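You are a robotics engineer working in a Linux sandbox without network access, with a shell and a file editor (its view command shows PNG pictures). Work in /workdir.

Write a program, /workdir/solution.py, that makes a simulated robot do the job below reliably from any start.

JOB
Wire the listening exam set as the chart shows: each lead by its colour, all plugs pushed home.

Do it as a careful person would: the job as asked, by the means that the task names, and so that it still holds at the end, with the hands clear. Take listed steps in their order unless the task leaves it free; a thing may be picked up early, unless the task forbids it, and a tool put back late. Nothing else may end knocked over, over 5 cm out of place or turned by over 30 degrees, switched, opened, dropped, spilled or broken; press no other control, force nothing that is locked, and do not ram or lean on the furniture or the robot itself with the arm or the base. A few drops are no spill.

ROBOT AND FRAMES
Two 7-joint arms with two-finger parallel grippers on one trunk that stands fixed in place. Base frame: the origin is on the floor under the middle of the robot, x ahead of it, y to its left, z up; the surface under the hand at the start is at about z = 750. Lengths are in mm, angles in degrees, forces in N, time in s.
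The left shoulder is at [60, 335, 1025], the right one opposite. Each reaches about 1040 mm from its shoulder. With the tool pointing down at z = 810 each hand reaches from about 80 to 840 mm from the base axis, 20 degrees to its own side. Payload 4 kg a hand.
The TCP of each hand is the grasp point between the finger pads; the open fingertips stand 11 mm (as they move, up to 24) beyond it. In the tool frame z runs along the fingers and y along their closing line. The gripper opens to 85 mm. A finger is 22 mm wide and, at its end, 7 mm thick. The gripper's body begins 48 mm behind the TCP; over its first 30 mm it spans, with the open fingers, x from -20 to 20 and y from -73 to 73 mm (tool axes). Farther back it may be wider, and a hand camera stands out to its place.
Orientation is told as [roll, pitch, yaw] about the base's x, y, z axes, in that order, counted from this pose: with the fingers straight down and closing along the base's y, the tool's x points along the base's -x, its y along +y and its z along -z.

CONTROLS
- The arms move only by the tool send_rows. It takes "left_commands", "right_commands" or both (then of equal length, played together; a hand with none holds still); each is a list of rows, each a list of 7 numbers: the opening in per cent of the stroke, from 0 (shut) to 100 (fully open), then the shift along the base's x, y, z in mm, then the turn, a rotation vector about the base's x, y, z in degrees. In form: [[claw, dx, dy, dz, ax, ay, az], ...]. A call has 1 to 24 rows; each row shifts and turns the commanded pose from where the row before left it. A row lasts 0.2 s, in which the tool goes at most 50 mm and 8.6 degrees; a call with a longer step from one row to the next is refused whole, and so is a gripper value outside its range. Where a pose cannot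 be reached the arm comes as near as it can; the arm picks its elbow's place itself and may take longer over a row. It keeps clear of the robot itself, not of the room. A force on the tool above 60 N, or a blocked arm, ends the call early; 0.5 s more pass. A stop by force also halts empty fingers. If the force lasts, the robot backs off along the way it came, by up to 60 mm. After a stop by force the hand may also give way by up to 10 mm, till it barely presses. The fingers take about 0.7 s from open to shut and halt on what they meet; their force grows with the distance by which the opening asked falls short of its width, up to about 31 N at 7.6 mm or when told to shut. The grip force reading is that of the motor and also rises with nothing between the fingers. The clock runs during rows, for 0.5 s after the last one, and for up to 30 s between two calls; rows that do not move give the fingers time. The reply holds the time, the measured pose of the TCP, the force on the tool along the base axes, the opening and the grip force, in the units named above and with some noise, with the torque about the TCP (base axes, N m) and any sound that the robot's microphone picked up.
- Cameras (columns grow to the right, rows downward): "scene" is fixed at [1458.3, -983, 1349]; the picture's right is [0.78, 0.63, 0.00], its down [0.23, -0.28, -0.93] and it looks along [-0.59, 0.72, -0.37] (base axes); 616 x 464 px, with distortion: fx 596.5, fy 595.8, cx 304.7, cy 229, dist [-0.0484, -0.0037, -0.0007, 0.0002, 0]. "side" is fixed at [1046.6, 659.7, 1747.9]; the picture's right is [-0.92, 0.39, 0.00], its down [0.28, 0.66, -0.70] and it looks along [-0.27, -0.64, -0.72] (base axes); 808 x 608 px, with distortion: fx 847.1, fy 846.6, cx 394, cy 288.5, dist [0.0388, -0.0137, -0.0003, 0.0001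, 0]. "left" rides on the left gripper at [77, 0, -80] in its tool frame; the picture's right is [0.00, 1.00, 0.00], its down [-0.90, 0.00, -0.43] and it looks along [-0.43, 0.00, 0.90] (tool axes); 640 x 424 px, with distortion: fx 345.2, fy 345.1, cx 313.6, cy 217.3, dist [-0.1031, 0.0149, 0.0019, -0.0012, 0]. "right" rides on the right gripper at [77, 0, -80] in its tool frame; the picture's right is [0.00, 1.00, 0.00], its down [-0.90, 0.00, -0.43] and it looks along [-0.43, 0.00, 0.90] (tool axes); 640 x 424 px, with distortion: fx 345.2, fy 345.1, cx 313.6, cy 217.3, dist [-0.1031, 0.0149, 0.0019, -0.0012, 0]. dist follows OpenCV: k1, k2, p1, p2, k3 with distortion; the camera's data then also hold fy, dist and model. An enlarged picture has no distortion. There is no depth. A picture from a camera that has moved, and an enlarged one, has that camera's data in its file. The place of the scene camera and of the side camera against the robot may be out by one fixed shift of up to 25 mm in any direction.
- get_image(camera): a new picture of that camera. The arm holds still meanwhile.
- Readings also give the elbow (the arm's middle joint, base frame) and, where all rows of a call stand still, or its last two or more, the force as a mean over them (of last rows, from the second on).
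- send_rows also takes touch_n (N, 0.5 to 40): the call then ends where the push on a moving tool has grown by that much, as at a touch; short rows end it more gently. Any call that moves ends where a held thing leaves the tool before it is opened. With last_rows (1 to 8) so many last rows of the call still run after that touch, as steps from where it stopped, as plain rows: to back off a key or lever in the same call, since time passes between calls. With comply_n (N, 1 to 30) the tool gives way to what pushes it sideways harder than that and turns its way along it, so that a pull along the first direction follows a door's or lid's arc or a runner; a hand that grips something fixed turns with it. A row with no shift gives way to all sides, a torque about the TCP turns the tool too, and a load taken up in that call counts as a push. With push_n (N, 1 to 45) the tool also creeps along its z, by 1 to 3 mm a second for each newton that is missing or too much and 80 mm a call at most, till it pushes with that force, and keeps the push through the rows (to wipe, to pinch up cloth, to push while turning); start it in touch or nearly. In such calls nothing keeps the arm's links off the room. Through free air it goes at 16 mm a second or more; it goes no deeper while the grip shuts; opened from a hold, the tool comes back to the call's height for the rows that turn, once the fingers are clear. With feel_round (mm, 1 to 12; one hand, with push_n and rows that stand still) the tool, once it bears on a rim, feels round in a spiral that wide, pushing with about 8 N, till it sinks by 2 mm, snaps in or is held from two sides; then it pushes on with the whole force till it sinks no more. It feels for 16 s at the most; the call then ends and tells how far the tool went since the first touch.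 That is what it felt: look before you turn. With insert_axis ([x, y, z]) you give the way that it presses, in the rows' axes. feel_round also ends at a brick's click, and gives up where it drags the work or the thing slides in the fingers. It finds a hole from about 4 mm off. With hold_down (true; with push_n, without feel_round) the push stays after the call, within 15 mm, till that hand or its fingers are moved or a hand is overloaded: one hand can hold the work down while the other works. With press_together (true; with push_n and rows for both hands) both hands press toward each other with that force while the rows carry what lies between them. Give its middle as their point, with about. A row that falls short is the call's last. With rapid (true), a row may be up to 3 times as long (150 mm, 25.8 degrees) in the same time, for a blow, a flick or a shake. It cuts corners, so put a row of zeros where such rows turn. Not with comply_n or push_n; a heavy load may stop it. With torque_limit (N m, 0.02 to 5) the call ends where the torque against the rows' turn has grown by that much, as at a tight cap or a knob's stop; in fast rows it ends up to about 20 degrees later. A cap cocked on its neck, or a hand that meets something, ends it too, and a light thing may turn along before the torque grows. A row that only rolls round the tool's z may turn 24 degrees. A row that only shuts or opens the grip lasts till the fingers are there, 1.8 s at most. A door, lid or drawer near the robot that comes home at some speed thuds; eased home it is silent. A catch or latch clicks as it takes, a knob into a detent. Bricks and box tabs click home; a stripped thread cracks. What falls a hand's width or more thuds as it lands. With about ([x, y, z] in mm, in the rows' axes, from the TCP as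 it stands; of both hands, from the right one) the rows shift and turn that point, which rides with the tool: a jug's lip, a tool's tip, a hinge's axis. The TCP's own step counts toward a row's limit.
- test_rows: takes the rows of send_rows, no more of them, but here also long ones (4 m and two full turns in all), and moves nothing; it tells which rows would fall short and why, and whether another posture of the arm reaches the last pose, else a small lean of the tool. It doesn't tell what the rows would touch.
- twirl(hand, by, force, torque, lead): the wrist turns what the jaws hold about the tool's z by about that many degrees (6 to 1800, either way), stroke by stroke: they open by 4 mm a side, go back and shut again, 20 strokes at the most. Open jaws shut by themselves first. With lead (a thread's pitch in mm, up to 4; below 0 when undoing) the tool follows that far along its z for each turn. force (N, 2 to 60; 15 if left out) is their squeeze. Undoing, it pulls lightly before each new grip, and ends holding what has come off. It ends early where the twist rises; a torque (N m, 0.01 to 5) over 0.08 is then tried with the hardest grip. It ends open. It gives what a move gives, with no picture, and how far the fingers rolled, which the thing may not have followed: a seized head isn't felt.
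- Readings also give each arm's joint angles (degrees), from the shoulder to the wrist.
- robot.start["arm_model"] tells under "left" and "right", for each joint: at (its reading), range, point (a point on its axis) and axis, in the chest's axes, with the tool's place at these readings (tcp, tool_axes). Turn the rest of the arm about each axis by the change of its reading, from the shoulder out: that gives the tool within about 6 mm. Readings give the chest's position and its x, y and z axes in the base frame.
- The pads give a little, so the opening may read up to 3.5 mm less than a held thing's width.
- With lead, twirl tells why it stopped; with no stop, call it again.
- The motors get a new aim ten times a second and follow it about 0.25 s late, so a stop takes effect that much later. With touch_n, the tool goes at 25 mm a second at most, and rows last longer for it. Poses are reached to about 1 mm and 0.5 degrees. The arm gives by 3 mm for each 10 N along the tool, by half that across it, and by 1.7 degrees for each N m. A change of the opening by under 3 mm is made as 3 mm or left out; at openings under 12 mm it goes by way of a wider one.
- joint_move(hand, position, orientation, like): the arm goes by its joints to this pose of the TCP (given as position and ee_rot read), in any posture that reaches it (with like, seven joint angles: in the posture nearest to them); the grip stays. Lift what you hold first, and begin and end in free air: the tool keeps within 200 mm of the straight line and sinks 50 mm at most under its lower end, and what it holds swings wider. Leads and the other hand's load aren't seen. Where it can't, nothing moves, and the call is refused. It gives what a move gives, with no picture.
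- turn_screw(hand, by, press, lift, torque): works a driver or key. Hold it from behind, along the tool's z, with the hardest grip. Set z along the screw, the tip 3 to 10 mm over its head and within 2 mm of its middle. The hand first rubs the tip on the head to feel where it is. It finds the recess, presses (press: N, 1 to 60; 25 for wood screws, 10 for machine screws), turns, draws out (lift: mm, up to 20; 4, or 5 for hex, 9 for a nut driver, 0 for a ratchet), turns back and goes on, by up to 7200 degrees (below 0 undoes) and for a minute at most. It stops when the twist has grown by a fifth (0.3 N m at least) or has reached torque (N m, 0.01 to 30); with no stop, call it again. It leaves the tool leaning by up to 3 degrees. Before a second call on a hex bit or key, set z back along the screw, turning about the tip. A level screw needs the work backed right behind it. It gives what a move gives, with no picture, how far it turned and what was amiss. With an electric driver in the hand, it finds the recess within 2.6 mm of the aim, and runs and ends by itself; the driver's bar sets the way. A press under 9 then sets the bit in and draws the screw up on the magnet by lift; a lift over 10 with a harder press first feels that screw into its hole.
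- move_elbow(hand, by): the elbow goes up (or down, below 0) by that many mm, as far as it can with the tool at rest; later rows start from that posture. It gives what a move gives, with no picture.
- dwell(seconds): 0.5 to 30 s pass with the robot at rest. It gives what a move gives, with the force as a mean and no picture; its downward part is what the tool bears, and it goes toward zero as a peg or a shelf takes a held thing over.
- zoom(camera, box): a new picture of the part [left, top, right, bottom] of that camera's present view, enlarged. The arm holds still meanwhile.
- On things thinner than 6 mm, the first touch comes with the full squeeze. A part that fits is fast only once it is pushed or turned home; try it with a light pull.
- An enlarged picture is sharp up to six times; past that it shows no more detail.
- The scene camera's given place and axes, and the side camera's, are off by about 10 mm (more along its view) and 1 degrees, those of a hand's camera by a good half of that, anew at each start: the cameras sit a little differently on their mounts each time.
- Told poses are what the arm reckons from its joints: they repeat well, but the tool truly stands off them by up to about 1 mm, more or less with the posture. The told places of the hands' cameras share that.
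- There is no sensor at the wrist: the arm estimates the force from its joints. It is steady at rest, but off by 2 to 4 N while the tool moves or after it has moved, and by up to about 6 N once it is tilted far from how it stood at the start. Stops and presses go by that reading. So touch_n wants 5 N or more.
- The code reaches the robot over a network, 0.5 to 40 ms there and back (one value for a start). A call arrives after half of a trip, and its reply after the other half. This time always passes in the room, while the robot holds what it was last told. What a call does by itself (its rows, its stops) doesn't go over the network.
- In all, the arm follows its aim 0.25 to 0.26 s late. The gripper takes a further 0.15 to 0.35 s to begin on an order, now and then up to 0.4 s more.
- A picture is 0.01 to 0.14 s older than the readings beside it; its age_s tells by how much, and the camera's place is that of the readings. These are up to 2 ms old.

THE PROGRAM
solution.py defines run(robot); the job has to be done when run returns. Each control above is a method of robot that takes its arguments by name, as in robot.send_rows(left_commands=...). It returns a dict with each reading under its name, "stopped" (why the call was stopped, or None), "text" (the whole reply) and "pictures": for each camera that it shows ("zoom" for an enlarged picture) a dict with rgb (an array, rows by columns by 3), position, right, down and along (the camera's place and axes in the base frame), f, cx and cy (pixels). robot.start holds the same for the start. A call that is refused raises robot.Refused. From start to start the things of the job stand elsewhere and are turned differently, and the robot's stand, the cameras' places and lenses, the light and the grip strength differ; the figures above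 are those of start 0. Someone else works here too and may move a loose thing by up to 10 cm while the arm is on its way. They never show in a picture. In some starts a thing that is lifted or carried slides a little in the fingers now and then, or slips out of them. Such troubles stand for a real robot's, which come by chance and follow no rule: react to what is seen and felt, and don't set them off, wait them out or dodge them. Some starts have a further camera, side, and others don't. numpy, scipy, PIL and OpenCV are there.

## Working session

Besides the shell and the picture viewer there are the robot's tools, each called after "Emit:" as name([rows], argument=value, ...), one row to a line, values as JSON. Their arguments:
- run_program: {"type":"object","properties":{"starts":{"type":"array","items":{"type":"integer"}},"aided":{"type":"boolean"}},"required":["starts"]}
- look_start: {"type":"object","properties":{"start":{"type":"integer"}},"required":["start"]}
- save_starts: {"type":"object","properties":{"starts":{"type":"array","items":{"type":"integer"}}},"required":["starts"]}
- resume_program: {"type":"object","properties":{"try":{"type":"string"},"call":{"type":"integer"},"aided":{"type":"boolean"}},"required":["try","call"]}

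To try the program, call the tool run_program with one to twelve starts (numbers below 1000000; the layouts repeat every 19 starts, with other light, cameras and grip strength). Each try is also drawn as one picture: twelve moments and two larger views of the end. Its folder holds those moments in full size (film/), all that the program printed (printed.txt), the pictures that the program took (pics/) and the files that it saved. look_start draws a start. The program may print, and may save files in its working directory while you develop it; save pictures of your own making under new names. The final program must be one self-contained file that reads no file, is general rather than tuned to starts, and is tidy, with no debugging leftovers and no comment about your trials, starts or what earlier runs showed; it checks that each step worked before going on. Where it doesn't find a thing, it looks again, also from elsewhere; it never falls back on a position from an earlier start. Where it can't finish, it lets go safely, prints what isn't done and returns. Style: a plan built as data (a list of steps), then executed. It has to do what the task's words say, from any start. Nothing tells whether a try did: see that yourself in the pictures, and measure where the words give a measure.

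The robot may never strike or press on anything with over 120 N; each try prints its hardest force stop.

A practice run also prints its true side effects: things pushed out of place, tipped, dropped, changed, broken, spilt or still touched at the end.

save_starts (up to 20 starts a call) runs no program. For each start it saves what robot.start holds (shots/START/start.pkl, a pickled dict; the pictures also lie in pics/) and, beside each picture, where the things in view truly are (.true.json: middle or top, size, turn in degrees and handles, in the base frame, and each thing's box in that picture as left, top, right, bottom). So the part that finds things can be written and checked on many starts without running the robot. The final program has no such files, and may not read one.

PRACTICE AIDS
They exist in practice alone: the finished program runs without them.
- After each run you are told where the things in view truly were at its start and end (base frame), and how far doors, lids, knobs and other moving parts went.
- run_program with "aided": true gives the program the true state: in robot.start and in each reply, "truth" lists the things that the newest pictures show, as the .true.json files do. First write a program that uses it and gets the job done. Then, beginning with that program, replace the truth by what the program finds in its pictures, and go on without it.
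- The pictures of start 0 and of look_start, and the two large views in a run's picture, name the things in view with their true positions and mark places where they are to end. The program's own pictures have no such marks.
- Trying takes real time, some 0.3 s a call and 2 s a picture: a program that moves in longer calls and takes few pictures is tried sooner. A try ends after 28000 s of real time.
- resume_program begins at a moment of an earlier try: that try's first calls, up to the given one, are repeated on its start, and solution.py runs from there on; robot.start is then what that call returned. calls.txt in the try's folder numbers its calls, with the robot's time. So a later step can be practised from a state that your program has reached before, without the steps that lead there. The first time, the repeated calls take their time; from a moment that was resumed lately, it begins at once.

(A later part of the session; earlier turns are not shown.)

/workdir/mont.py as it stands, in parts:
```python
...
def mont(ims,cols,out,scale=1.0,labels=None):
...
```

```bash
cd /workdir && ls -la && ls runs && cat lib1.py && cat cam.py mont.py showlog.py
```

```text
total 68
drwxr-xr-x  7 agent agent 4096 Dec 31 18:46 .
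drwxr-xr-x 22 root  root  4096 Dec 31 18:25 ..
-rw-r--r--  1 agent agent  881 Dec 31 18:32 cam.py
-rw-r--r--  1 agent agent 2367 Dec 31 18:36 lib0.py
-rw-r--r--  1 agent agent 3203 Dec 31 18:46 lib1.py
-rw-r--r--  1 agent agent  756 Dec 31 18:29 mont.py
drwxr-xr-x  2 agent agent 4096 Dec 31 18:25 pics
drwxr-xr-x 15 agent agent 4096 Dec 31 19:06 runs
drwxr-xr-x 21 agent agent 4096 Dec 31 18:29 shots
-rw-r--r--  1 agent agent  280 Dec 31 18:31 showlog.py
-rw-r--r--  1 agent agent 6469 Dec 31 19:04 solution.py
drwxr-xr-x  3 agent agent 4096 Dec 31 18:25 start0
-rw-r--r--  1 agent agent  816 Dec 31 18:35 t1.py
-rw-r--r--  1 agent agent 1805 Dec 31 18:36 t2.py
-rw-r--r--  1 agent agent 1863 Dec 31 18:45 t3.py
drwxr-xr-x  2 agent agent 4096 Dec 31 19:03 view
002_start0
003_start0
004_start0
005_start0
006_start0
007_start19
007_start20
007_start21
007_start22
007_start23
007_start24
007_start25
007_start26
import numpy as np, pickle, cv2, time
from scipy.spatial.transform import Rotation as Rot
R0=np.diag([-1.,1,-1])
SH={'left':np.array([60,335,1025.]),'right':np.array([60,-335,1025.])}
class P:
    def __init__(s,p,yaw,lean=(0,0,0)): s.p=np.array(p,float); s.yaw=float(yaw); s.lean=np.array(lean,float)
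    @property
    def rot(s): return Rot.from_rotvec(np.radians(s.lean))*Rot.from_euler('z',s.yaw,degrees=True)
    @property
    def R(s): return s.rot.as_matrix()@R0
    def mix(s,o,t): return P(s.p+(o.p-s.p)*t,s.yaw+(o.yaw-s.yaw)*t,s.lean+(o.lean-s.lean)*t)
    def by(s,d): return P(s.p+d,s.yaw,s.lean)
    def back(s,d): return s.by(-d*s.R[:,2])
def reach(h,q): return np.linalg.norm(q.p-309.5*q.R[:,2]-SH[h])
def grasp(h,G,yaw,depth,lim=724,extra=(0,0,0)):
    ax=np.array([np.cos(np.radians(yaw)),np.sin(np.radians(yaw)),0])
    for f in sorted(np.arange(-35,35.1,.5),key=abs):
        q=P(G,yaw,ax*f).back(depth)
        if reach(h,q.by(np.array(extra)))<=lim: return q
    return None
class A:
    def __init__(s,robot):
        s.r=robot; s.last=robot.start; s.claw={'left':100,'right':100}; s.log=[]; s.yaw={'left':0,'right':360}
        for h in s.yaw: s.yaw[h]=180 if abs(s.last[h+'_ee_rot'][2])>30 else s.yaw[h]
    def pose(s,h):
        r=Rot.from_euler('xyz',s.last[h+'_ee_rot'],degrees=True); z=r.apply([0,0,1]); c=np.cross([0,0,1],z); n=np.linalg.norm(c)
        lean=c/max(n,1e-9)*np.arctan2(n,z[2]); y=np.degrees((Rot.from_rotvec(-lean)*r).as_rotvec()[2])
        y=s.yaw[h]+(y-s.yaw[h]+180)%360-180
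        return P(s.last[h+'_position'],y,np.degrees(lean))
    def go(s,step=40,opts={},**tg):
        st={h:s.pose(h) for h in tg}
        n=int(max(max(1,np.ceil(np.linalg.norm(tg[h].p-st[h].p)/step),np.ceil(np.hypot(tg[h].yaw-st[h].yaw,np.linalg.norm(tg[h].lean-st[h].lean))/8)) for h in tg))
        rows={}
        for h in tg:
            Q=[st[h].mix(tg[h],i/n) for i in range(n+1)]
            rows[h]=[[s.claw[h],*(b.p-a.p),*np.degrees((b.rot*a.rot.inv()).as_rotvec())] for a,b in zip(Q,Q[1:])]
            s.yaw[h]=tg[h].yaw
        for i in range(0,n,24):
            s.last=s.r.send_rows(**{h+'_commands':rows[h][i:i+24] for h in tg},**opts)
        for h in tg:
            e=np.linalg.norm(s.pose(h).p-tg[h].p)
            if e>2 or s.last['stopped']: s.show(h,f'OFF {e:.1f}')
    def still(s,h,n=1,**k):
        s.last=s.r.send_rows(**{h+'_commands':[[s.claw[h],0,0,0,0,0,0]]*n},**k)
    def grip(s,**c):
        s.claw.update(c)
        s.last=s.r.send_rows(**{h+'_commands':[[v,0,0,0,0,0,0]]*1 for h,v in c.items()})
    def show(s,h,tag=''):
        L=s.last; x=[l for l in L['text'].split('\n') if not l.startswith(('left','right','clock','chest'))]
        print(tag,L['clock'],h,*[L[h+'_'+k] for k in ('position','ee_rot','force','gripper_width','grip_force')],L['stopped'] or '',x or '')
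    def snap(s,cam,box=None,tag=''):
        r=s.r.get_image(camera=cam) if box is None else s.r.zoom(camera=cam,box=box)
        p=r['pictures']['zoom' if box else cam]
        s.log.append(dict(tag=tag,cam=cam,pic=p,state={k:v for k,v in s.last.items() if k!='pictures'},truth=r.get('truth')))
        return p
    def save(s): pickle.dump(s.log,open('log.pkl','wb'))
import numpy as np, cv2, pickle
def axes(p): return np.array([p['right'],p['down'],p['along']],float)
def K(p): return np.array([[p['f'],0,p['cx']],[0,p.get('fy',p['f']),p['cy']],[0,0,1.]])
def D(p): return np.array(p.get('dist',np.zeros(5)),float)
def ray(p,uv):
    n=cv2.undistortPoints(np.array(uv,float).reshape(-1,1,2),K(p),D(p)).reshape(-1,2)
    d=np.c_[n,np.ones(len(n))]@axes(p); return d/np.linalg.norm(d,axis=1)[:,None]
def proj(p,X):
    c=(np.array(X,float).reshape(-1,3)-p['position'])@axes(p).T
    return cv2.projectPoints(c,np.zeros(3),np.zeros(3),K(p),D(p))[0].reshape(-1,2)
def hit(p,uv,ax,val):
    d=ray(p,uv); o=np.array(p['position']); return o+d*((val-o[ax])/d[:,ax])[:,None]
def tri(obs):
    A=np.zeros((3,3)); b=np.zeros(3)
    for p,uv in obs:
        d=ray(p,uv)[0]; M=np.eye(3)-np.outer(d,d); A+=M; b+=M@p['position']
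    return np.linalg.solve(A,b)
import sys,cv2,numpy as np
def mont(ims,cols,out,scale=1.0,labels=None):
    h=max(i.shape[0] for i in ims); w=max(i.shape[1] for i in ims)
    rows=(len(ims)+cols-1)//cols
    M=np.zeros((rows*h,cols*w,3),np.uint8)
    for k,i in enumerate(ims):
        r,c=divmod(k,cols); M[r*h:r*h+i.shape[0],c*w:c*w+i.shape[1]]=i
        if labels: cv2.putText(M,str(labels[k]),(c*w+4,r*h+22),0,0.8,(0,255,0),2)
    if scale!=1: M=cv2.resize(M,None,fx=scale,fy=scale,interpolation=cv2.INTER_AREA if scale<1 else cv2.INTER_CUBIC)
    cv2.imwrite(out,M,[cv2.IMWRITE_JPEG_QUALITY,88])
if __name__=='__main__':
    out,cols,scale=sys.argv[1],int(sys.argv[2]),float(sys.argv[3])
    mont([cv2.imread(f) for f in sys.argv[4:]],cols,out,scale,list(range(len(sys.argv[4:]))))
import sys,pickle,cv2
from mont import mont
L=pickle.load(open(sys.argv[1]+'/log.pkl','rb'))
idx=[int(x) for x in sys.argv[4:]] or range(len(L))
mont([L[i]['pic']['rgb'][...,::-1] for i in idx],int(sys.argv[2]),'view/a.jpg',float(sys.argv[3]),[f"{i} {L[i]['tag']}" for i in idx])
```

```bash
cd /workdir && cat t1.py t2.py t3.py && tail -n 80 solution.py
```

```text
from cam import *
from mont import mont
np.set_printoptions(precision=1,suppress=True,linewidth=200)
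L=pickle.load(open('runs/003_start0/log.pkl','rb'))
def front(p,x,y0,y1,z0,z1,s=3):
    Y,Z=np.meshgrid(np.arange(y0,y1,1/s),np.arange(z1,z0,-1/s))
    X=np.stack([np.full_like(Y,x),Y,Z],-1)
    c=(X-p['position'])@axes(p).T
    n=c[...,:2]/c[...,2:]; k=D(p); r2=(n**2).sum(-1); x_,y_=n[...,0],n[...,1]
    g=1+k[0]*r2+k[1]*r2**2
    u=(x_*g+2*k[2]*x_*y_+k[3]*(r2+2*x_**2))*p['f']+p['cx']; v=(y_*g+k[2]*(r2+2*y_**2)+2*k[3]*x_*y_)*p.get('fy',p['f'])+p['cy']
    u[(r2>2)|(c[...,2]<0)]=-9
    return cv2.remap(p['rgb'],u.astype('f4'),v.astype('f4'),cv2.INTER_CUBIC)
if __name__=='__main__':
    ims=[front(L[i]['pic'],570,-480,280,760,830,2)[...,::-1] for i in (0,2,4,6,8,9,16,18,20,22)]
    mont(ims,1,'view/a.jpg')
from t1 import *
from scipy.optimize import least_squares
from scipy.spatial.transform import Rotation as Rot
np.set_printoptions(precision=2,suppress=True,linewidth=200)
S=dict(A=-437,B=-357,P=-235,I=-170,a1=-138,a2=-106,a3=-74,a4=-42,a5=-10,C=62,D=142,E=222)
s=6
g=(np.arange(-42,43))/s; r=np.hypot(*np.meshgrid(g,g))
disc=cv2.GaussianBlur((r>4.1).astype('f4'),(0,0),2); ring=cv2.GaussianBlur((abs(r-4.3)<0.4).astype('f4'),(0,0),2)
obs=[]
for i,l in enumerate(L):
    p=l['pic']
    for k,y in S.items():
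        im=front(p,570,y-17,y+17,777,811,s)
        if (im.max(2)==0).mean()>0.15: continue
        G=im.astype('f4').mean(2)
        m=cv2.matchTemplate(G,ring if k[0] in 'aI' else disc,cv2.TM_CCOEFF_NORMED)
        _,sc,_,(u,v)=cv2.minMaxLoc(m)
        if sc<(0.6 if k[0] in 'aI' else 0.85) or not(0<u<m.shape[1]-1 and 0<v<m.shape[0]-1): continue
        du=(m[v,u-1]-m[v,u+1])/(2*(m[v,u-1]+m[v,u+1]-2*sc)); dv=(m[v-1,u]-m[v+1,u])/(2*(m[v-1,u]+m[v+1,u]-2*sc))
        X=np.array([570,y-17+(u+du+42)/s,811-(v+dv+42)/s])
        d=axes(p)@(X-p['position'])
        obs.append((i,l['cam'],k,d/np.linalg.norm(d),sc))
names=list(S)
def res(x):
    R=[]
    for i,c,k,d,sc in obs:
        p=L[i]['pic']; e=x[:6] if c=='left' else x[6:12]
        A=axes(p); o=p['position']+e[:3]@A; dd=Rot.from_rotvec(np.radians(e[3:])).apply(d)@A
        v=x[12:].reshape(-1,3)[names.index(k)]-o
        R.append(v-dd*(v@dd))
    return np.r_[np.ravel(R),x[:12]*np.tile([.05,.05,.05,.4,.4,.4],2)]
x0=np.r_[np.zeros(12),np.ravel([[570,y,794] for y in S.values()])]
f=least_squares(res,x0,loss='soft_l1',f_scale=.5)
print(f.x[:6],f.x[6:12]); print(f.x[12:].reshape(-1,3))
print(np.sqrt(np.diag(np.linalg.inv(f.jac.T@f.jac)))*0.3)
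for o,r in zip(obs,f.fun[:-12].reshape(-1,3)): print(o[0],o[2],round(o[4],2),r,end=' | ')
from cam import *
from mont import mont
from scipy.spatial.transform import Rotation as Rot
np.set_printoptions(precision=1,suppress=True,linewidth=200)
L=pickle.load(open('runs/003_start0/log.pkl','rb'))
E={'left':np.array([2.22,3.08,7.11,0.5,0.11,-0.36]),'right':np.array([3.87,-2.19,-1.57,0.,-0.59,-0.24])}
def fix(l):
    p=dict(l['pic']); e=E[l['cam']]; A=axes(p); p['position']=p['position']+e[:3]@A
    B=Rot.from_rotvec(np.radians(e[3:])).as_matrix().T@A
    p['right'],p['down'],p['along']=B; return p
def samp(p,X):
    c=(X-p['position'])@axes(p).T
    n=c[...,:2]/c[...,2:]; k=D(p); r2=(n**2).sum(-1); x_,y_=n[...,0],n[...,1]
    g=1+k[0]*r2+k[1]*r2**2
    u=(x_*g+2*k[2]*x_*y_+k[3]*(r2+2*x_**2))*p['f']+p['cx']; v=(y_*g+k[2]*(r2+2*y_**2)+2*k[3]*x_*y_)*p.get('fy',p['f'])+p['cy']
    u[(r2>2)|(c[...,2]<0)]=-9
    return cv2.remap(p['rgb'],u.astype('f4'),v.astype('f4'),cv2.INTER_CUBIC)
def top(p,z,x0,x1,y0,y1,s=3):
    Y,X=np.meshgrid(np.arange(y0,y1,1/s),np.arange(x0,x1,1/s))
    im=samp(p,np.stack([X,Y,np.full_like(X,z)],-1))[...,::-1].copy()
    for x in range(x0,x1,20): cv2.line(im,(0,int((x-x0)*s)),(im.shape[1],int((x-x0)*s)),(0,255,0),1) if x%40==10 or x%40==0 else None
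    return im
if __name__=='__main__':
    # height of the tops by agreement between views
    for ids,y0,y1 in (((8,12,13,14,15),120,160),((24,28,29,30,31),-380,-340),((8,10,6),-50,0),((24,26,20),-270,-230)):
        best=[]
        for z in np.arange(805,830,1.):
            Y,X=np.meshgrid(np.arange(y0,y1,.5),np.arange(548,566,.5))
            I=[samp(fix(L[i]),np.stack([X,Y,np.full_like(X,z)],-1)).mean(2).ravel() for i in ids]
            best.append((np.nanmean(np.corrcoef(I)),z))
        print(ids,max(best))
    mont([top(fix(L[i]),817,490,610,-490,270,2.5) for i in (8,10,24,27,26)]+[top(fix(L[i]),762,470,650,-490,270,2.5) for i in (8,)],1,'view/a.jpg')
        return P(s.last[h+'_position'],y,np.degrees(lean))
    def go(s,step=40,opts={},**tg):
        st={h:s.pose(h) for h in tg}
        n=int(max(max(1,np.ceil(np.linalg.norm(tg[h].p-st[h].p)/step),np.ceil(np.hypot(tg[h].yaw-st[h].yaw,np.linalg.norm(tg[h].lean-st[h].lean))/8)) for h in tg))
        rows={}
        for h in tg:
            Q=[st[h].mix(tg[h],i/n) for i in range(n+1)]
            rows[h]=[[s.claw[h],*(b.p-a.p),*np.degrees((b.rot*a.rot.inv()).as_rotvec())] for a,b in zip(Q,Q[1:])]
            s.yaw[h]=tg[h].yaw
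        for i in range(0,n,24):
            s.last=s.r.send_rows(**{h+'_commands':rows[h][i:i+24] for h in tg},**opts)
        for h in tg:
            e=np.linalg.norm(s.pose(h).p-tg[h].p)
            if e>2 or s.last['stopped']: s.show(h,f'OFF {e:.1f}')
    def still(s,h,n=1,**k):
        s.last=s.r.send_rows(**{h+'_commands':[[s.claw[h],0,0,0,0,0,0]]*n},**k)
    def grip(s,**c):
        s.claw.update(c)
        s.last=s.r.send_rows(**{h+'_commands':[[v,0,0,0,0,0,0]]*1 for h,v in c.items()})
    def show(s,h,tag=''):
        L=s.last; x=[l for l in L['text'].split('\n') if not l.startswith(('left','right','clock','chest'))]
        print(tag,L['clock'],h,*[L[h+'_'+k] for k in ('position','ee_rot','force','gripper_width','grip_force')],L['stopped'] or '',x or '')
    def snap(s,cam,box=None,tag=''):
        r=s.r.get_image(camera=cam) if box is None else s.r.zoom(camera=cam,box=box)
        p=r['pictures']['zoom' if box else cam]
        s.log.append(dict(tag=tag,cam=cam,pic=p,state={k:v for k,v in s.last.items() if k!='pictures'},truth=r.get('truth')))
        return p
    def save(s): pickle.dump(s.log,open('log.pkl','wb'))
S=dict(A=-440.7,B=-360.7,P=-235,I=-170,a1=-138,a2=-106,a3=-74,a4=-42,a5=-10,C=60,D=140,E=220)
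TOPS=[(-440,-440),(-360,-360),(-285,-230),(-172,-8),(60,60),(140,140),(220,220)]
SG={'left':1,'right':-1}; OT={'left':'right','right':'left'}
def run(robot):
    a=A(robot)
    try: job(a)
    finally: a.save()
def reds(T): return sorted([t['centre'] for t in T if t['name']=='red plug'],key=lambda c:c[1])
def job(a):
    r=np.array(reds(a.r.start['truth'])); d=r[1]-r[0]; th=np.degrees(np.arctan2(-d[0],d[1])); M=Rot.from_euler('z',th,degrees=True)
    W=lambda x,y,z: r.mean(0)+M.apply([x-642,y+85,z-761]); X=M.apply([1,0,0])
    def brace(h,y):
        c=[np.clip(y+SG[h]*165,*t) for t in TOPS]; c=min([v for v in c if (v-y)*SG[h]>=155],key=lambda v:abs(v-y))
        q=grasp(h,W(554,c,816),180+th,24,extra=(0,0,30)); a.claw[h]=0
        a.go(**{h:q.by([0,0,25])}); a.go(**{h:q.by([0,0,3])})
        a.still(h,2,push_n=40,hold_down=True,insert_axis=[0.2,0,-0.98]); a.show(h,'brace')
    def home(h,k):
        q=grasp(h,W(570+12+30+11+3,S[k],791),180+th,12)
        a.go(**{h:q},step=12); a.grip(**{h:11}); a.show(h,'around')
        a.snap(h,[194,200,434,424],tag='around '+k)
        for i in range(20):
            a.last=a.r.send_rows(**{h+'_commands':[[11,*(-2*X),0,0,0]]}); a.show(h,'push')
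            if 'snap' in a.last['text'] or a.last[h+'_force'][0]>42 or a.last['stopped']: break
        a.show(OT[h],'other'); a.snap(h,[194,200,434,424],tag='home '+k)
        a.last=a.r.send_rows(**{h+'_commands':[[11,*(5*X),0,0,0]]*3}); a.show(h,'back')
        a.grip(**{h:26}); a.snap(h,[194,200,434,424],tag='free '+k); print(reds(a.log[-1]['truth']))
        a.go(**{h:a.pose(h).back(60)})
    def seat(h,k):
        q=grasp(h,W(629,S[k],791),180+th,19)
        a.go(**{h:q},step=15); a.go(**{h:q}); a.snap(h,[194,200,434,424],tag='front '+k); a.show(h,'front'); print(reds(a.log[-1]['truth']))
        a.go(**{h:q.by(-14*X)},step=4); a.show(h,'seat')
        for i in range(5):
            a.last=a.r.send_rows(**{h+'_commands':[[0,*(-2.5*X),0,0,0]]}); a.show(h,'seat')
        a.grip(**{h:26}); a.snap(h,[194,200,434,424],tag='seated '+k); print(reds(a.log[-1]['truth']))
    a.go(left=P([600,250,1040],45),right=P([600,-350,1040],315))
    a.claw=dict(left=25,right=25)
    g={h:grasp(h,W(642,-85+SG[h]*194,761),180-90*SG[h]+th,19) for h in SG}
    a.go(**{h:g[h].back(60) for h in SG}); a.go(**{h:g[h].back(25) for h in SG})
    a.snap('scene',tag='pre'); print('moved?',r.tolist(),reds(a.log[-1]['truth']))
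    a.go(step=6,**g); a.grip(left=0,right=0)
    for h in SG: a.show(h,'shut'); a.snap(h,[194,200,434,424],tag='shut')
    a.go(step=10,**{h:g[h].back(20).by([0,-SG[h]*3,0]) for h in SG})
    a.go(step=15,**{h:grasp(h,W(642,-85+SG[h]*180,830),180-90*SG[h],19) for h in SG})
    a.go(step=20,left=grasp('left',W(655,-138,825),180,19),right=grasp('right',W(655,-440,825),180,19))
    seat('right','A'); a.go(right=a.pose('right').back(55))
    brace('right',-138)
    seat('left','a1'); home('left','a1')
    a.go(right=a.pose('right').by([0,0,50]))
    a.claw['right']=26
    a.go(right=grasp('right',W(626,-440,850),180,12),left=grasp('left',W(590,-200,845),180,24))
    brace('left',-440); home('right','A')
    a.go(left=a.pose('left').by([0,0,50]))
```

View /workdir/start0/pics/000_scene.png

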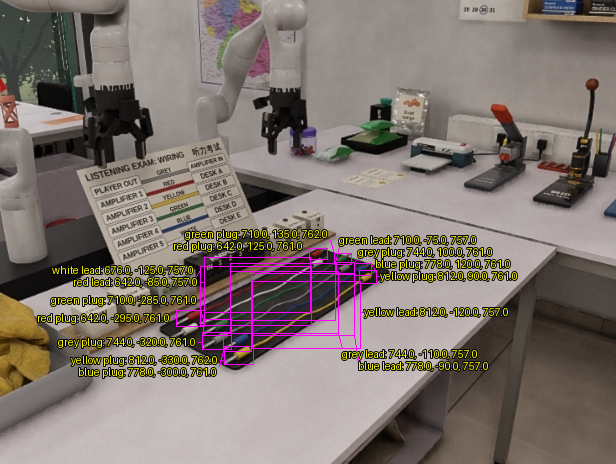

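View /workdir/start0/pics/000_side.png

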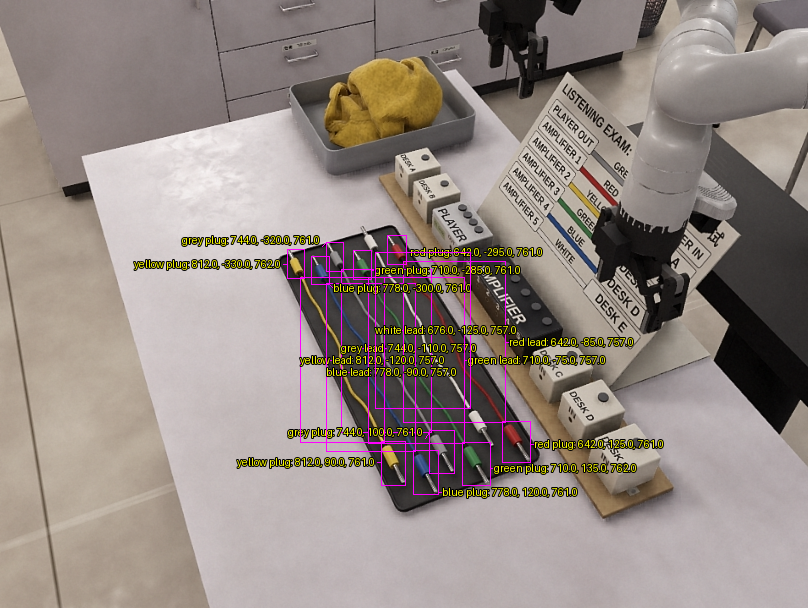

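```bash
cd /workdir && python -c "
import pickle,cv2
from mont import mont
ims=[];lab=[]
for s in (19,21,22,23,24,25,26):
    L=pickle.load(open(f'runs/007_start{s}/log.pkl','rb'))
    for l in L:
        if l['tag'] in ('front A','seated A','front a1','seated a1'):
            ims.append(l['pic']['rgb'][...,::-1]);lab.append(f'{s} '+l['tag'])
print(ims[0].shape,len(ims))
mont(ims,8,'view/a.jpg',0.5,lab)
"
```

```text
(422, 640, 3) 28
```

View /workdir/view/a.jpg

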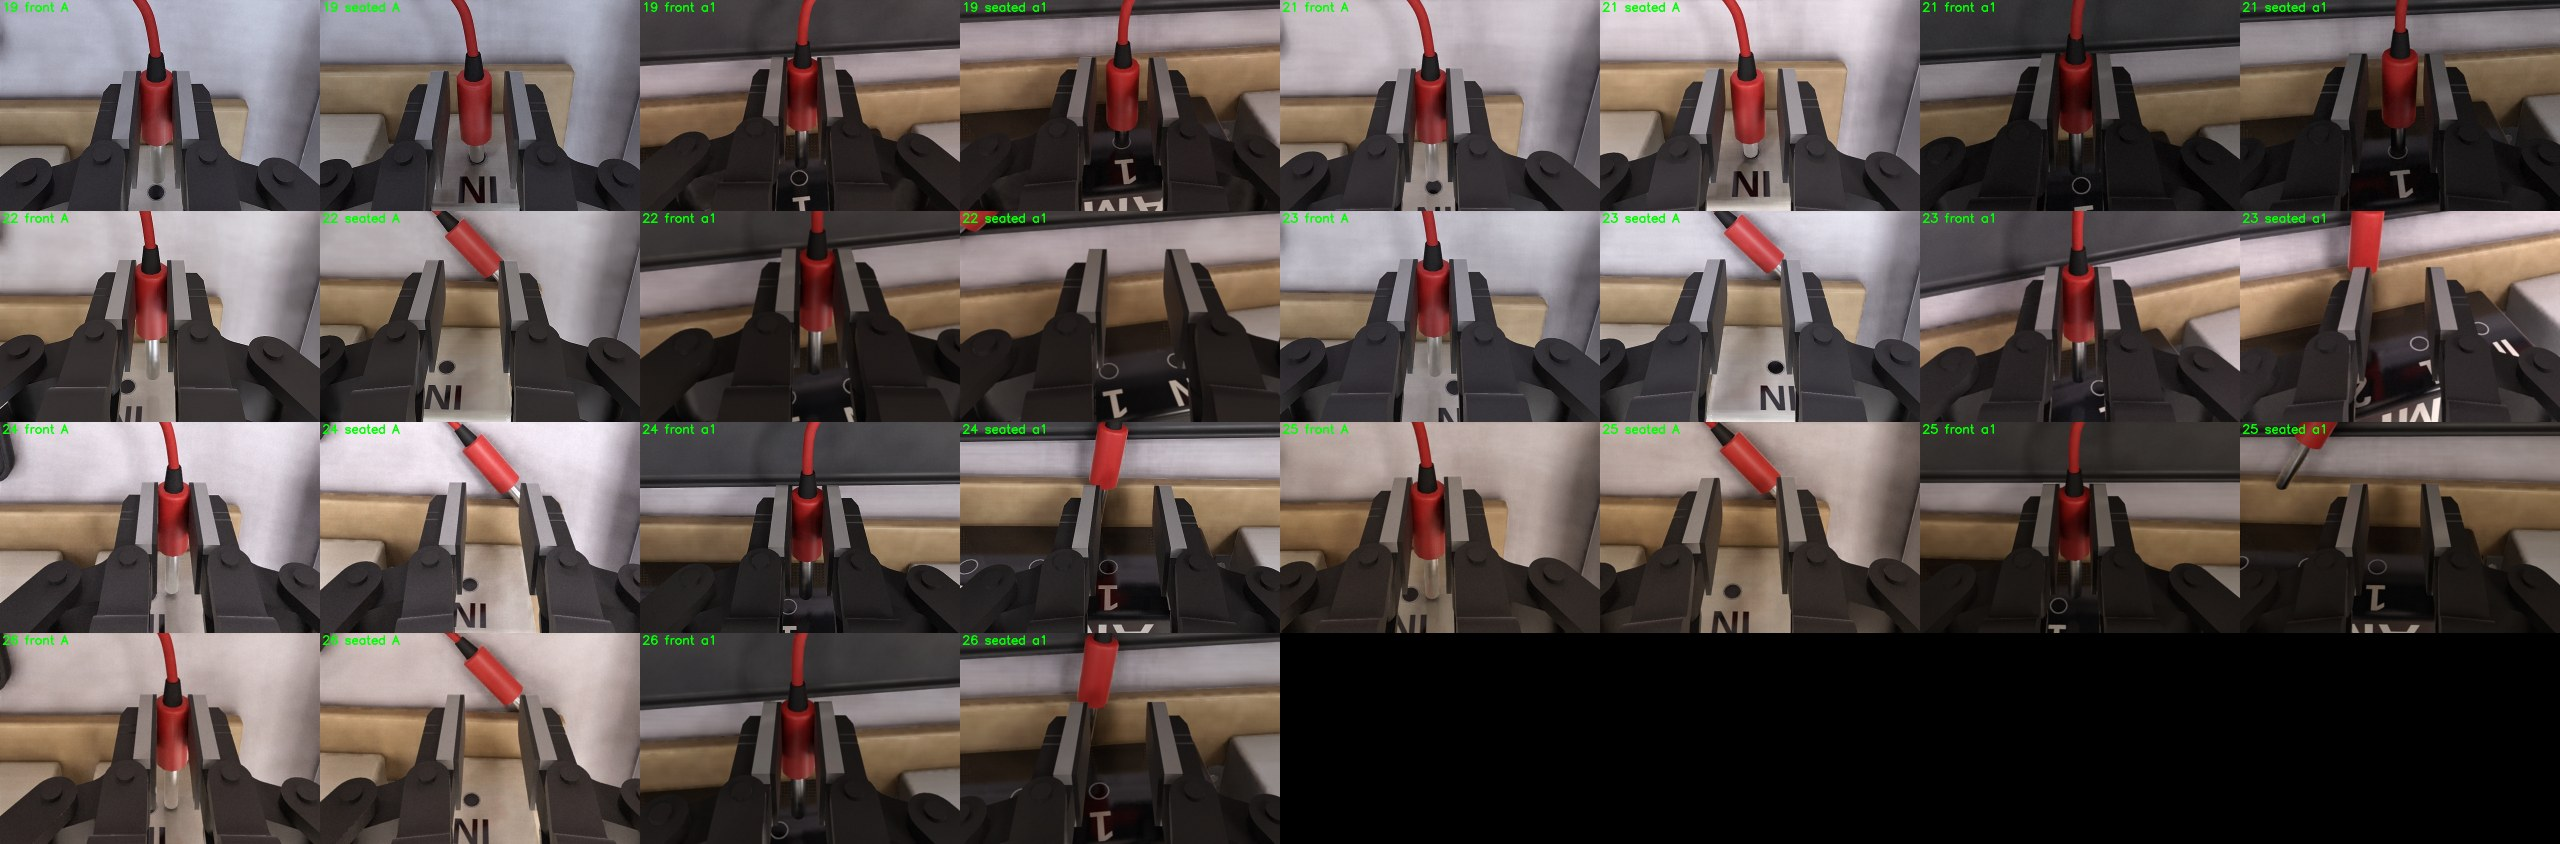

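```bash
cd /workdir && python -c "
import pickle,numpy as np
np.set_printoptions(precision=1,suppress=True,linewidth=200)
for s in range(19):
    d=pickle.load(open(f'shots/{s}/start.pkl','rb'))
    print(s,np.array(d['left_position']).round(),np.array(d['left_joint angles']).round(),np.array(d['right_position']).round(),np.array(d['right_joint angles']).round(),list(d['pictures']))
print(d['arm_model']['left'])
L=pickle.load(open('runs/006_start0/log.pkl','rb'))
for i,l in enumerate(L):
    s=l['state']; h=l['cam']
    if h in('left','right'): print(i,l['tag'],h,np.array(s[h+'_position']).round(),np.array(s[h+'_ee_rot']).round(),np.array(s[h+'_joint angles']).round())
" | cut -c1-1800; head -c 900 runs/007_start20/printed.txt; head -8 runs/007_start20/calls.txt | cut -c1-200
```

```text
0 [ 526.  135. 1013.] [  1.  34. -39.  74.  21.  79. 141.] [ 459. -291. 1057.] [-44.  35. -84.  88.  35.  88. 139.] ['scene', 'right', 'left', 'side']
1 [ 449.   97. 1098.] [ 15.  21. -24.  72.   8.  88. 142.] [ 453. -300. 1057.] [-46.  36. -86.  89.  35.  88. 139.] ['scene', 'right', 'left', 'side']
2 [ 540.   65. 1076.] [ 19.  36. -22.  54.  13.  93. 143.] [ 420. -345. 1085.] [117. -37.  77.  94.  36.  95. 140.] ['scene', 'right', 'left', 'side']
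3 [ 441.  612. 1060.] [ -20.   24.   27.   76.  -10.   83. -134.] [ 451. -303. 1092.] [-46.  30. -82.  84.  30.  91. 145.] ['scene', 'right', 'left', 'side']
4 [ 518.  164. 1026.] [ -3.  30. -39.  76.  19.  80. 145.] [ 460. -364. 1062.] [  48.   26.   79.   91.  -25.   85. -147.] ['scene', 'right', 'left', 'side']
5 [ 516.  169. 1036.] [ -4.  30. -39.  76.  18.  81. 146.] [ 478. -259. 1042.] [-34.  33. -73.  86.  32.  84. 140.] ['scene', 'right', 'left', 'side']
6 [ 528.  130. 1013.] [  3.  33. -37.  73.  20.  80. 142.] [ 455. -297. 1074.] [-45.  33. -84.  86.  33.  90. 142.] ['scene', 'right', 'left', 'side']
7 [ 450.   96. 1120.] [ 18.  21. -20.  68.   7.  92. 143.] [ 446. -310. 1119.] [-47.  26. -79.  81.  26.  94. 151.] ['scene', 'right', 'left', 'side']
8 [ 326.  557. 1084.] [ -30.    5.   12.   94.   -1.   81. -138.] [ 412. -204. 1083.] [-32.  22. -72.  89.  20.  85. 139.] ['scene', 'right', 'left', 'side']
9 [ 520.  157. 1023.] [  4.  29. -27.  76.  13.  78. 149.] [ 454. -299. 1060.] [-46.  35. -86.  89.  35.  89. 140.] ['scene', 'right', 'left', 'side']
10 [ 524.  145. 1025.] [ -2.  33. -42.  74.  22.  81. 141.] [ 461. -287. 1087.] [-41.  31. -79.  83.  30.  91. 144.] ['scene', 'right', 'left', 'side']
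11 [ 442.  610. 1062.] [ -18.   24.   28.   76.  -11.   83. -134.] [ 403. -221. 1090.] [-37.  20. -75.  90.  19.  85. 142.] ['scene', 'right', 'left', 'side']
12 [ 442.  127. 1092.] [ 12.  18. -22.  78.   7.  86. 146.] [ 419. -347. 1111.] [116. -35.  76.  89.  35.  98. 143.] ['scene', 'right', 'left', 'side']
13 [ 450.   96. 1074.] [ 16.  22. -22.  76.   8.  84. 142.] [ 461. -286. 1094.] [-40.  28. -75.  82.  27.  90. 147.] ['scene', 'right', 'left', 'side']
14 [ 539.   70. 1093.] [ 19.  35. -21.  51.  12.  95. 145.] [ 472. -271. 1054.] [-37.  33. -77.  86.  32.  86. 141.] ['scene', 'right', 'left', 'side']
15 [ 452.   78. 1033.] [ 20.  24. -20.  80.   8.  77. 141.] [ 457. -294. 1042.] [-44.  37. -86.  91.  37.  87. 137.] ['scene', 'right', 'left', 'side']
16 [ 461.  582. 1044.] [ -13.   24.   31.   78.  -12.   81. -137.] [ 402. -224. 1117.] [-39.  18. -76.  86.  18.  90. 143.] ['scene', 'right', 'left', 'side']
17 [ 539.   67. 1074.] [ 17.  36. -25.  54.  14.  93. 143.] [ 447. -309. 1052.] [-48.  37. -89.  91.  37.  88. 138.] ['scene', 'right', 'left', 'side']
18 [ 454.   72. 1086.] [ 23.  23. -17.  71.   6.  87. 142.] [ 457. -295. 1035.] [-44.  32. -78.  92.  32.  82. 142.] ['scene', 'right', 'left', 'side']
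{'at': [22.76, 23.09, -16.62, 71.12, 6.46, 86.67, 141.48], 'range': [[-175.0, 175.0], [-126.0, 126.0], [-175.0, 175.0], [2.0, 145.0], [-175.0, 175.0], [-117.0, 117.0], [-175.0, 175.0]], 'point': [[60.0, 330.0, -128.4], [62.1, 335.0, 0.0], [140.6, 308.9, 193.5], [212.8, 272.0, 387.8], [371.8, 137.5, 376.4], [454.5, 71.6, 370.2], [454.4, 71.4, 202.8]], 'axis': [[0.0, 0.0, -1.0], [0.3869, 0.9221, 0.0], [0.3617, -0.1517, 0.9199], [0.6133, 0.7819, -0.1122], [0.7814, -0.6213, -0.058], [0.6223, 0.7828, 0.0001], [0.0001, 0.0001, -1.0]], 'slides': [False, False, False, False, False, False, False], 'tcp': [454.4, 71.5, 60.7], 'tool_axes': [[-1.0, -0.0006, -0.0001], [-0.0006, 1.0, 0.0001], [0.0001, 0.0001, -1.0]]}
0 pre red left [642. 109. 804.] [-0.  0. 90.] [ 14.  56. -14.  63.  13.  62.  61.]
1 pre red right [ 641. -279.  804.] [  0.   0. -90.] [-16.  59. -44.  73.  41.  64.  58.]
3 front A right [ 628. -441.  810.] [ -0.  -0. 180.] [-24.  52. -25.  74.  22.  58.  -4.]
4 front a1 left [ 628. -137.  810.] [  6.  -0. 180.] [ 38.  74.   2.  21.  -6.  82. -36.]
5 home a1 left [ 599. -136.  812.] [   7.    2. -179.] [ 39.  64.   1.  42.  -6.  68. -37.]
6 home A right [ 577. -442.  809.] [   0.    2. -180.] [-26.  46. -23.  90.  22.  47.  -5.]
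9 pre white left [676.  69. 805.] [-0. -0. 90.] [ 19.  63. -13.  47.  12.  71.  62.]
10 pre white right [ 676. -319.  805.] [  0.   0. -90.] [-16.  61. -41.  64.  38.  67.  67.]
12 front a5 right [628. -11. 811.] [ -0.   0. 180.] [ 21.  61. -23.  53.  21.  69. -40.]
13 front E left [628. 221. 810.] [  -0.    0. -180.] [13. 50.  5. 75. -5. 55. -8.]
14 home E left [581. 218. 812.] [  0.   2. 180.] [15. 43.  5. 89. -4. 46. -8.]
15 home a5 right [583. -12. 812.] [ -1.   3. 179.] [ 22.  54. -20.  69.  21.  58. -45.]
18 pre green left [710. 119. 805.] [-0.  0. 90.] [ 13.  66. -15.  41.  14.  74.  67.]
19 pre green right [ 710. -269.  806.] [  0.   0. -90.] [ -8.  65. -39.  52.  37.  73.  67.]
21 front a3 right [628. -74. 809.] [  0.  -0. 180.] [ 14.  58. -22.  62.  21.  65. -36.]
22 front C left [628.  60. 810.] [  0.   0. 180.] [ 26.  56.   2.  61.  -2.  63. -24.]
23 home C left [579.  59. 813.] [   1.    2. -180.] [ 29.  49.   2.  76.  -2.  54. -26.]
24 home a3 right [583. -76. 809.] [ -0.   3. 180.] [ 16.  50. -20.  78.  21.  53. -41.]
27 pre grey left [744.  83. 804.] [-1. -0. 90.] [ 18.  77. -16.  15.  16.  88.  68.]
28 pre grey right [ 745. -304.  806.] [  0.  -0. -90.] [ -8.  70. -39.  39.  37.  79.  74.]
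30 front P right [ 628. -234.  810.] [   0.    0. -180.] [ -2.  52. -23.  75.  21.  57. -24.]
31 front I left [ 628. -166.  809.] [  12.   -0. -180.] [ 36.  74.  -6.  23.  -3.  77. -37.]
32 home I left [ 585. -166.  812.] [  12.    2. -179.] [ 38.  63.  -6.  47.  -3.  61. -40.]
33 home P right [ 573. -234.  809.] [ -0.   1. 179.] [ -2.  46. -22.  89.  20.  48. -28.]
36 pre blue left [774. 104. 806.] [-5. -0. 90.] [ 16.  77. -17.  16.  18.  83.  69.]
37 pre blue right [ 778. -283.  804.] [  0.   0. -90.] [ -1.  77. -39.  19.  38.  88.  79.]
39 front a4 right [628. -42. 809.] [  -0.   -0. -180.] [ 16.  60. -27.  57.  25.  68. -40.]
40 front D left [628. 140. 810.] [  -0.    0. -180.] [ 17.  52.  -3.  69.   3.  59. -21.]
41 home D left [576. 139. 812.] [  0.   2. 180.] [ 18.  46.  -3.  84.   3.  49. -23.]
42 home a4 right [582. -44. 811.] [ -0.   3. 180.] [ 16.  53. -25.  74.  25.  56. -46.]
45 pre yellow left [802.  74. 807.] [-13.   0.  90.] [ 18.  75. -18.  21.  23.  73.  65.]
46 pre yellow right [ 809. -314.  805.] [  4.   0. -90.] [ -2.  80. -43.  13.  42.  86.  84.]
48 front B right [ 628. -360.  811.] [  0.   0. 180.] [-18.  52. -30.  77.  28.  58. -16.]
49 front a2 left [ 628. -106.  813.] [   1.    0. -180.] [ 36.  73.  -9.  22.   8.  85. -39.]
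50 home a2 left [ 572. -106.  821.] [   1.    1. -180.] [ 36.  62. -12.  47.  11.  70. -46.]
51 home B right [ 577. -361.  813.] [ -0.   2. 180.] [-21.  46. -29.  91.  28.  48. -19.]
OFF 9.4 2.2 right [591.3, -352.9, 1037.9] [0.2, -0.1, -41.6] [-1.2, -0.4, -0.4] 85.2 0.0  
OFF 213.1 3.6 left [606.1, 229.7, 1011.5] [0.1, -0.1, 51.4] [1.0, -0.7, 0.1] 20.8 0.0  
OFF 215.7 3.6 right [591.4, -352.8, 1035.8] [0.3, -0.2, -42.1] [-1.3, -0.4, 0.7] 21.2 0.0  
OFF 208.2 4.3 left [612.1, 213.2, 982.4] [-0.1, -0.1, 56.9] [0.8, -0.6, 0.9] 20.8 0.1  
OFF 244.7 4.3 right [590.7, -351.9, 1032.5] [0.3, -0.2, -42.1] [-0.2, 0.0, 1.1] 21.2 0.0  
moved? [[642.0, -294.0, 761.0], [647.0, 126.0, 761.0]] [[642.0, -294.0, 761.0], [647.0, 126.0, 761.0]]
OFF 208.1 6.2 left [615.5, 203.5, 963.2] [-0.1, 0.0, 59.5] [0.2, -0.3, 1.4] 20.8 0.0  
OFF 255.8 6.2 right [590.0, -350.8, 1019.6] [0.6, -0.8, -44.0] [0.4, 1.4, -0.5] 21.2 0.1  
shut 7.5 left [614.9, 203.5, 964.0] [-0.1, 0.0, 59.5] [0.5, 0.0, 0.8] 0.0 27.0  
shut 7.5 right [590.0, -350.8, 1019.6] [0.6, -0.7, -44.0] [0.4, 1.0, -0.6] 0.0 25.5  
OF1 2.2 s send_rows
2 3.6 s send_rows
3 4.3 s send_rows
4 4.3 s get_image
5 5.3 s send_rows
6 6.2 s send_rows
7 7.5 s send_rows
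8 7.5 s zoom
```

```bash
cd /workdir && python showlog.py runs/006_start0 4 0.75 9 10 27 28 12 13 30 31 39 40 48 49 14 15 32 33
```

```text
(no output)
```

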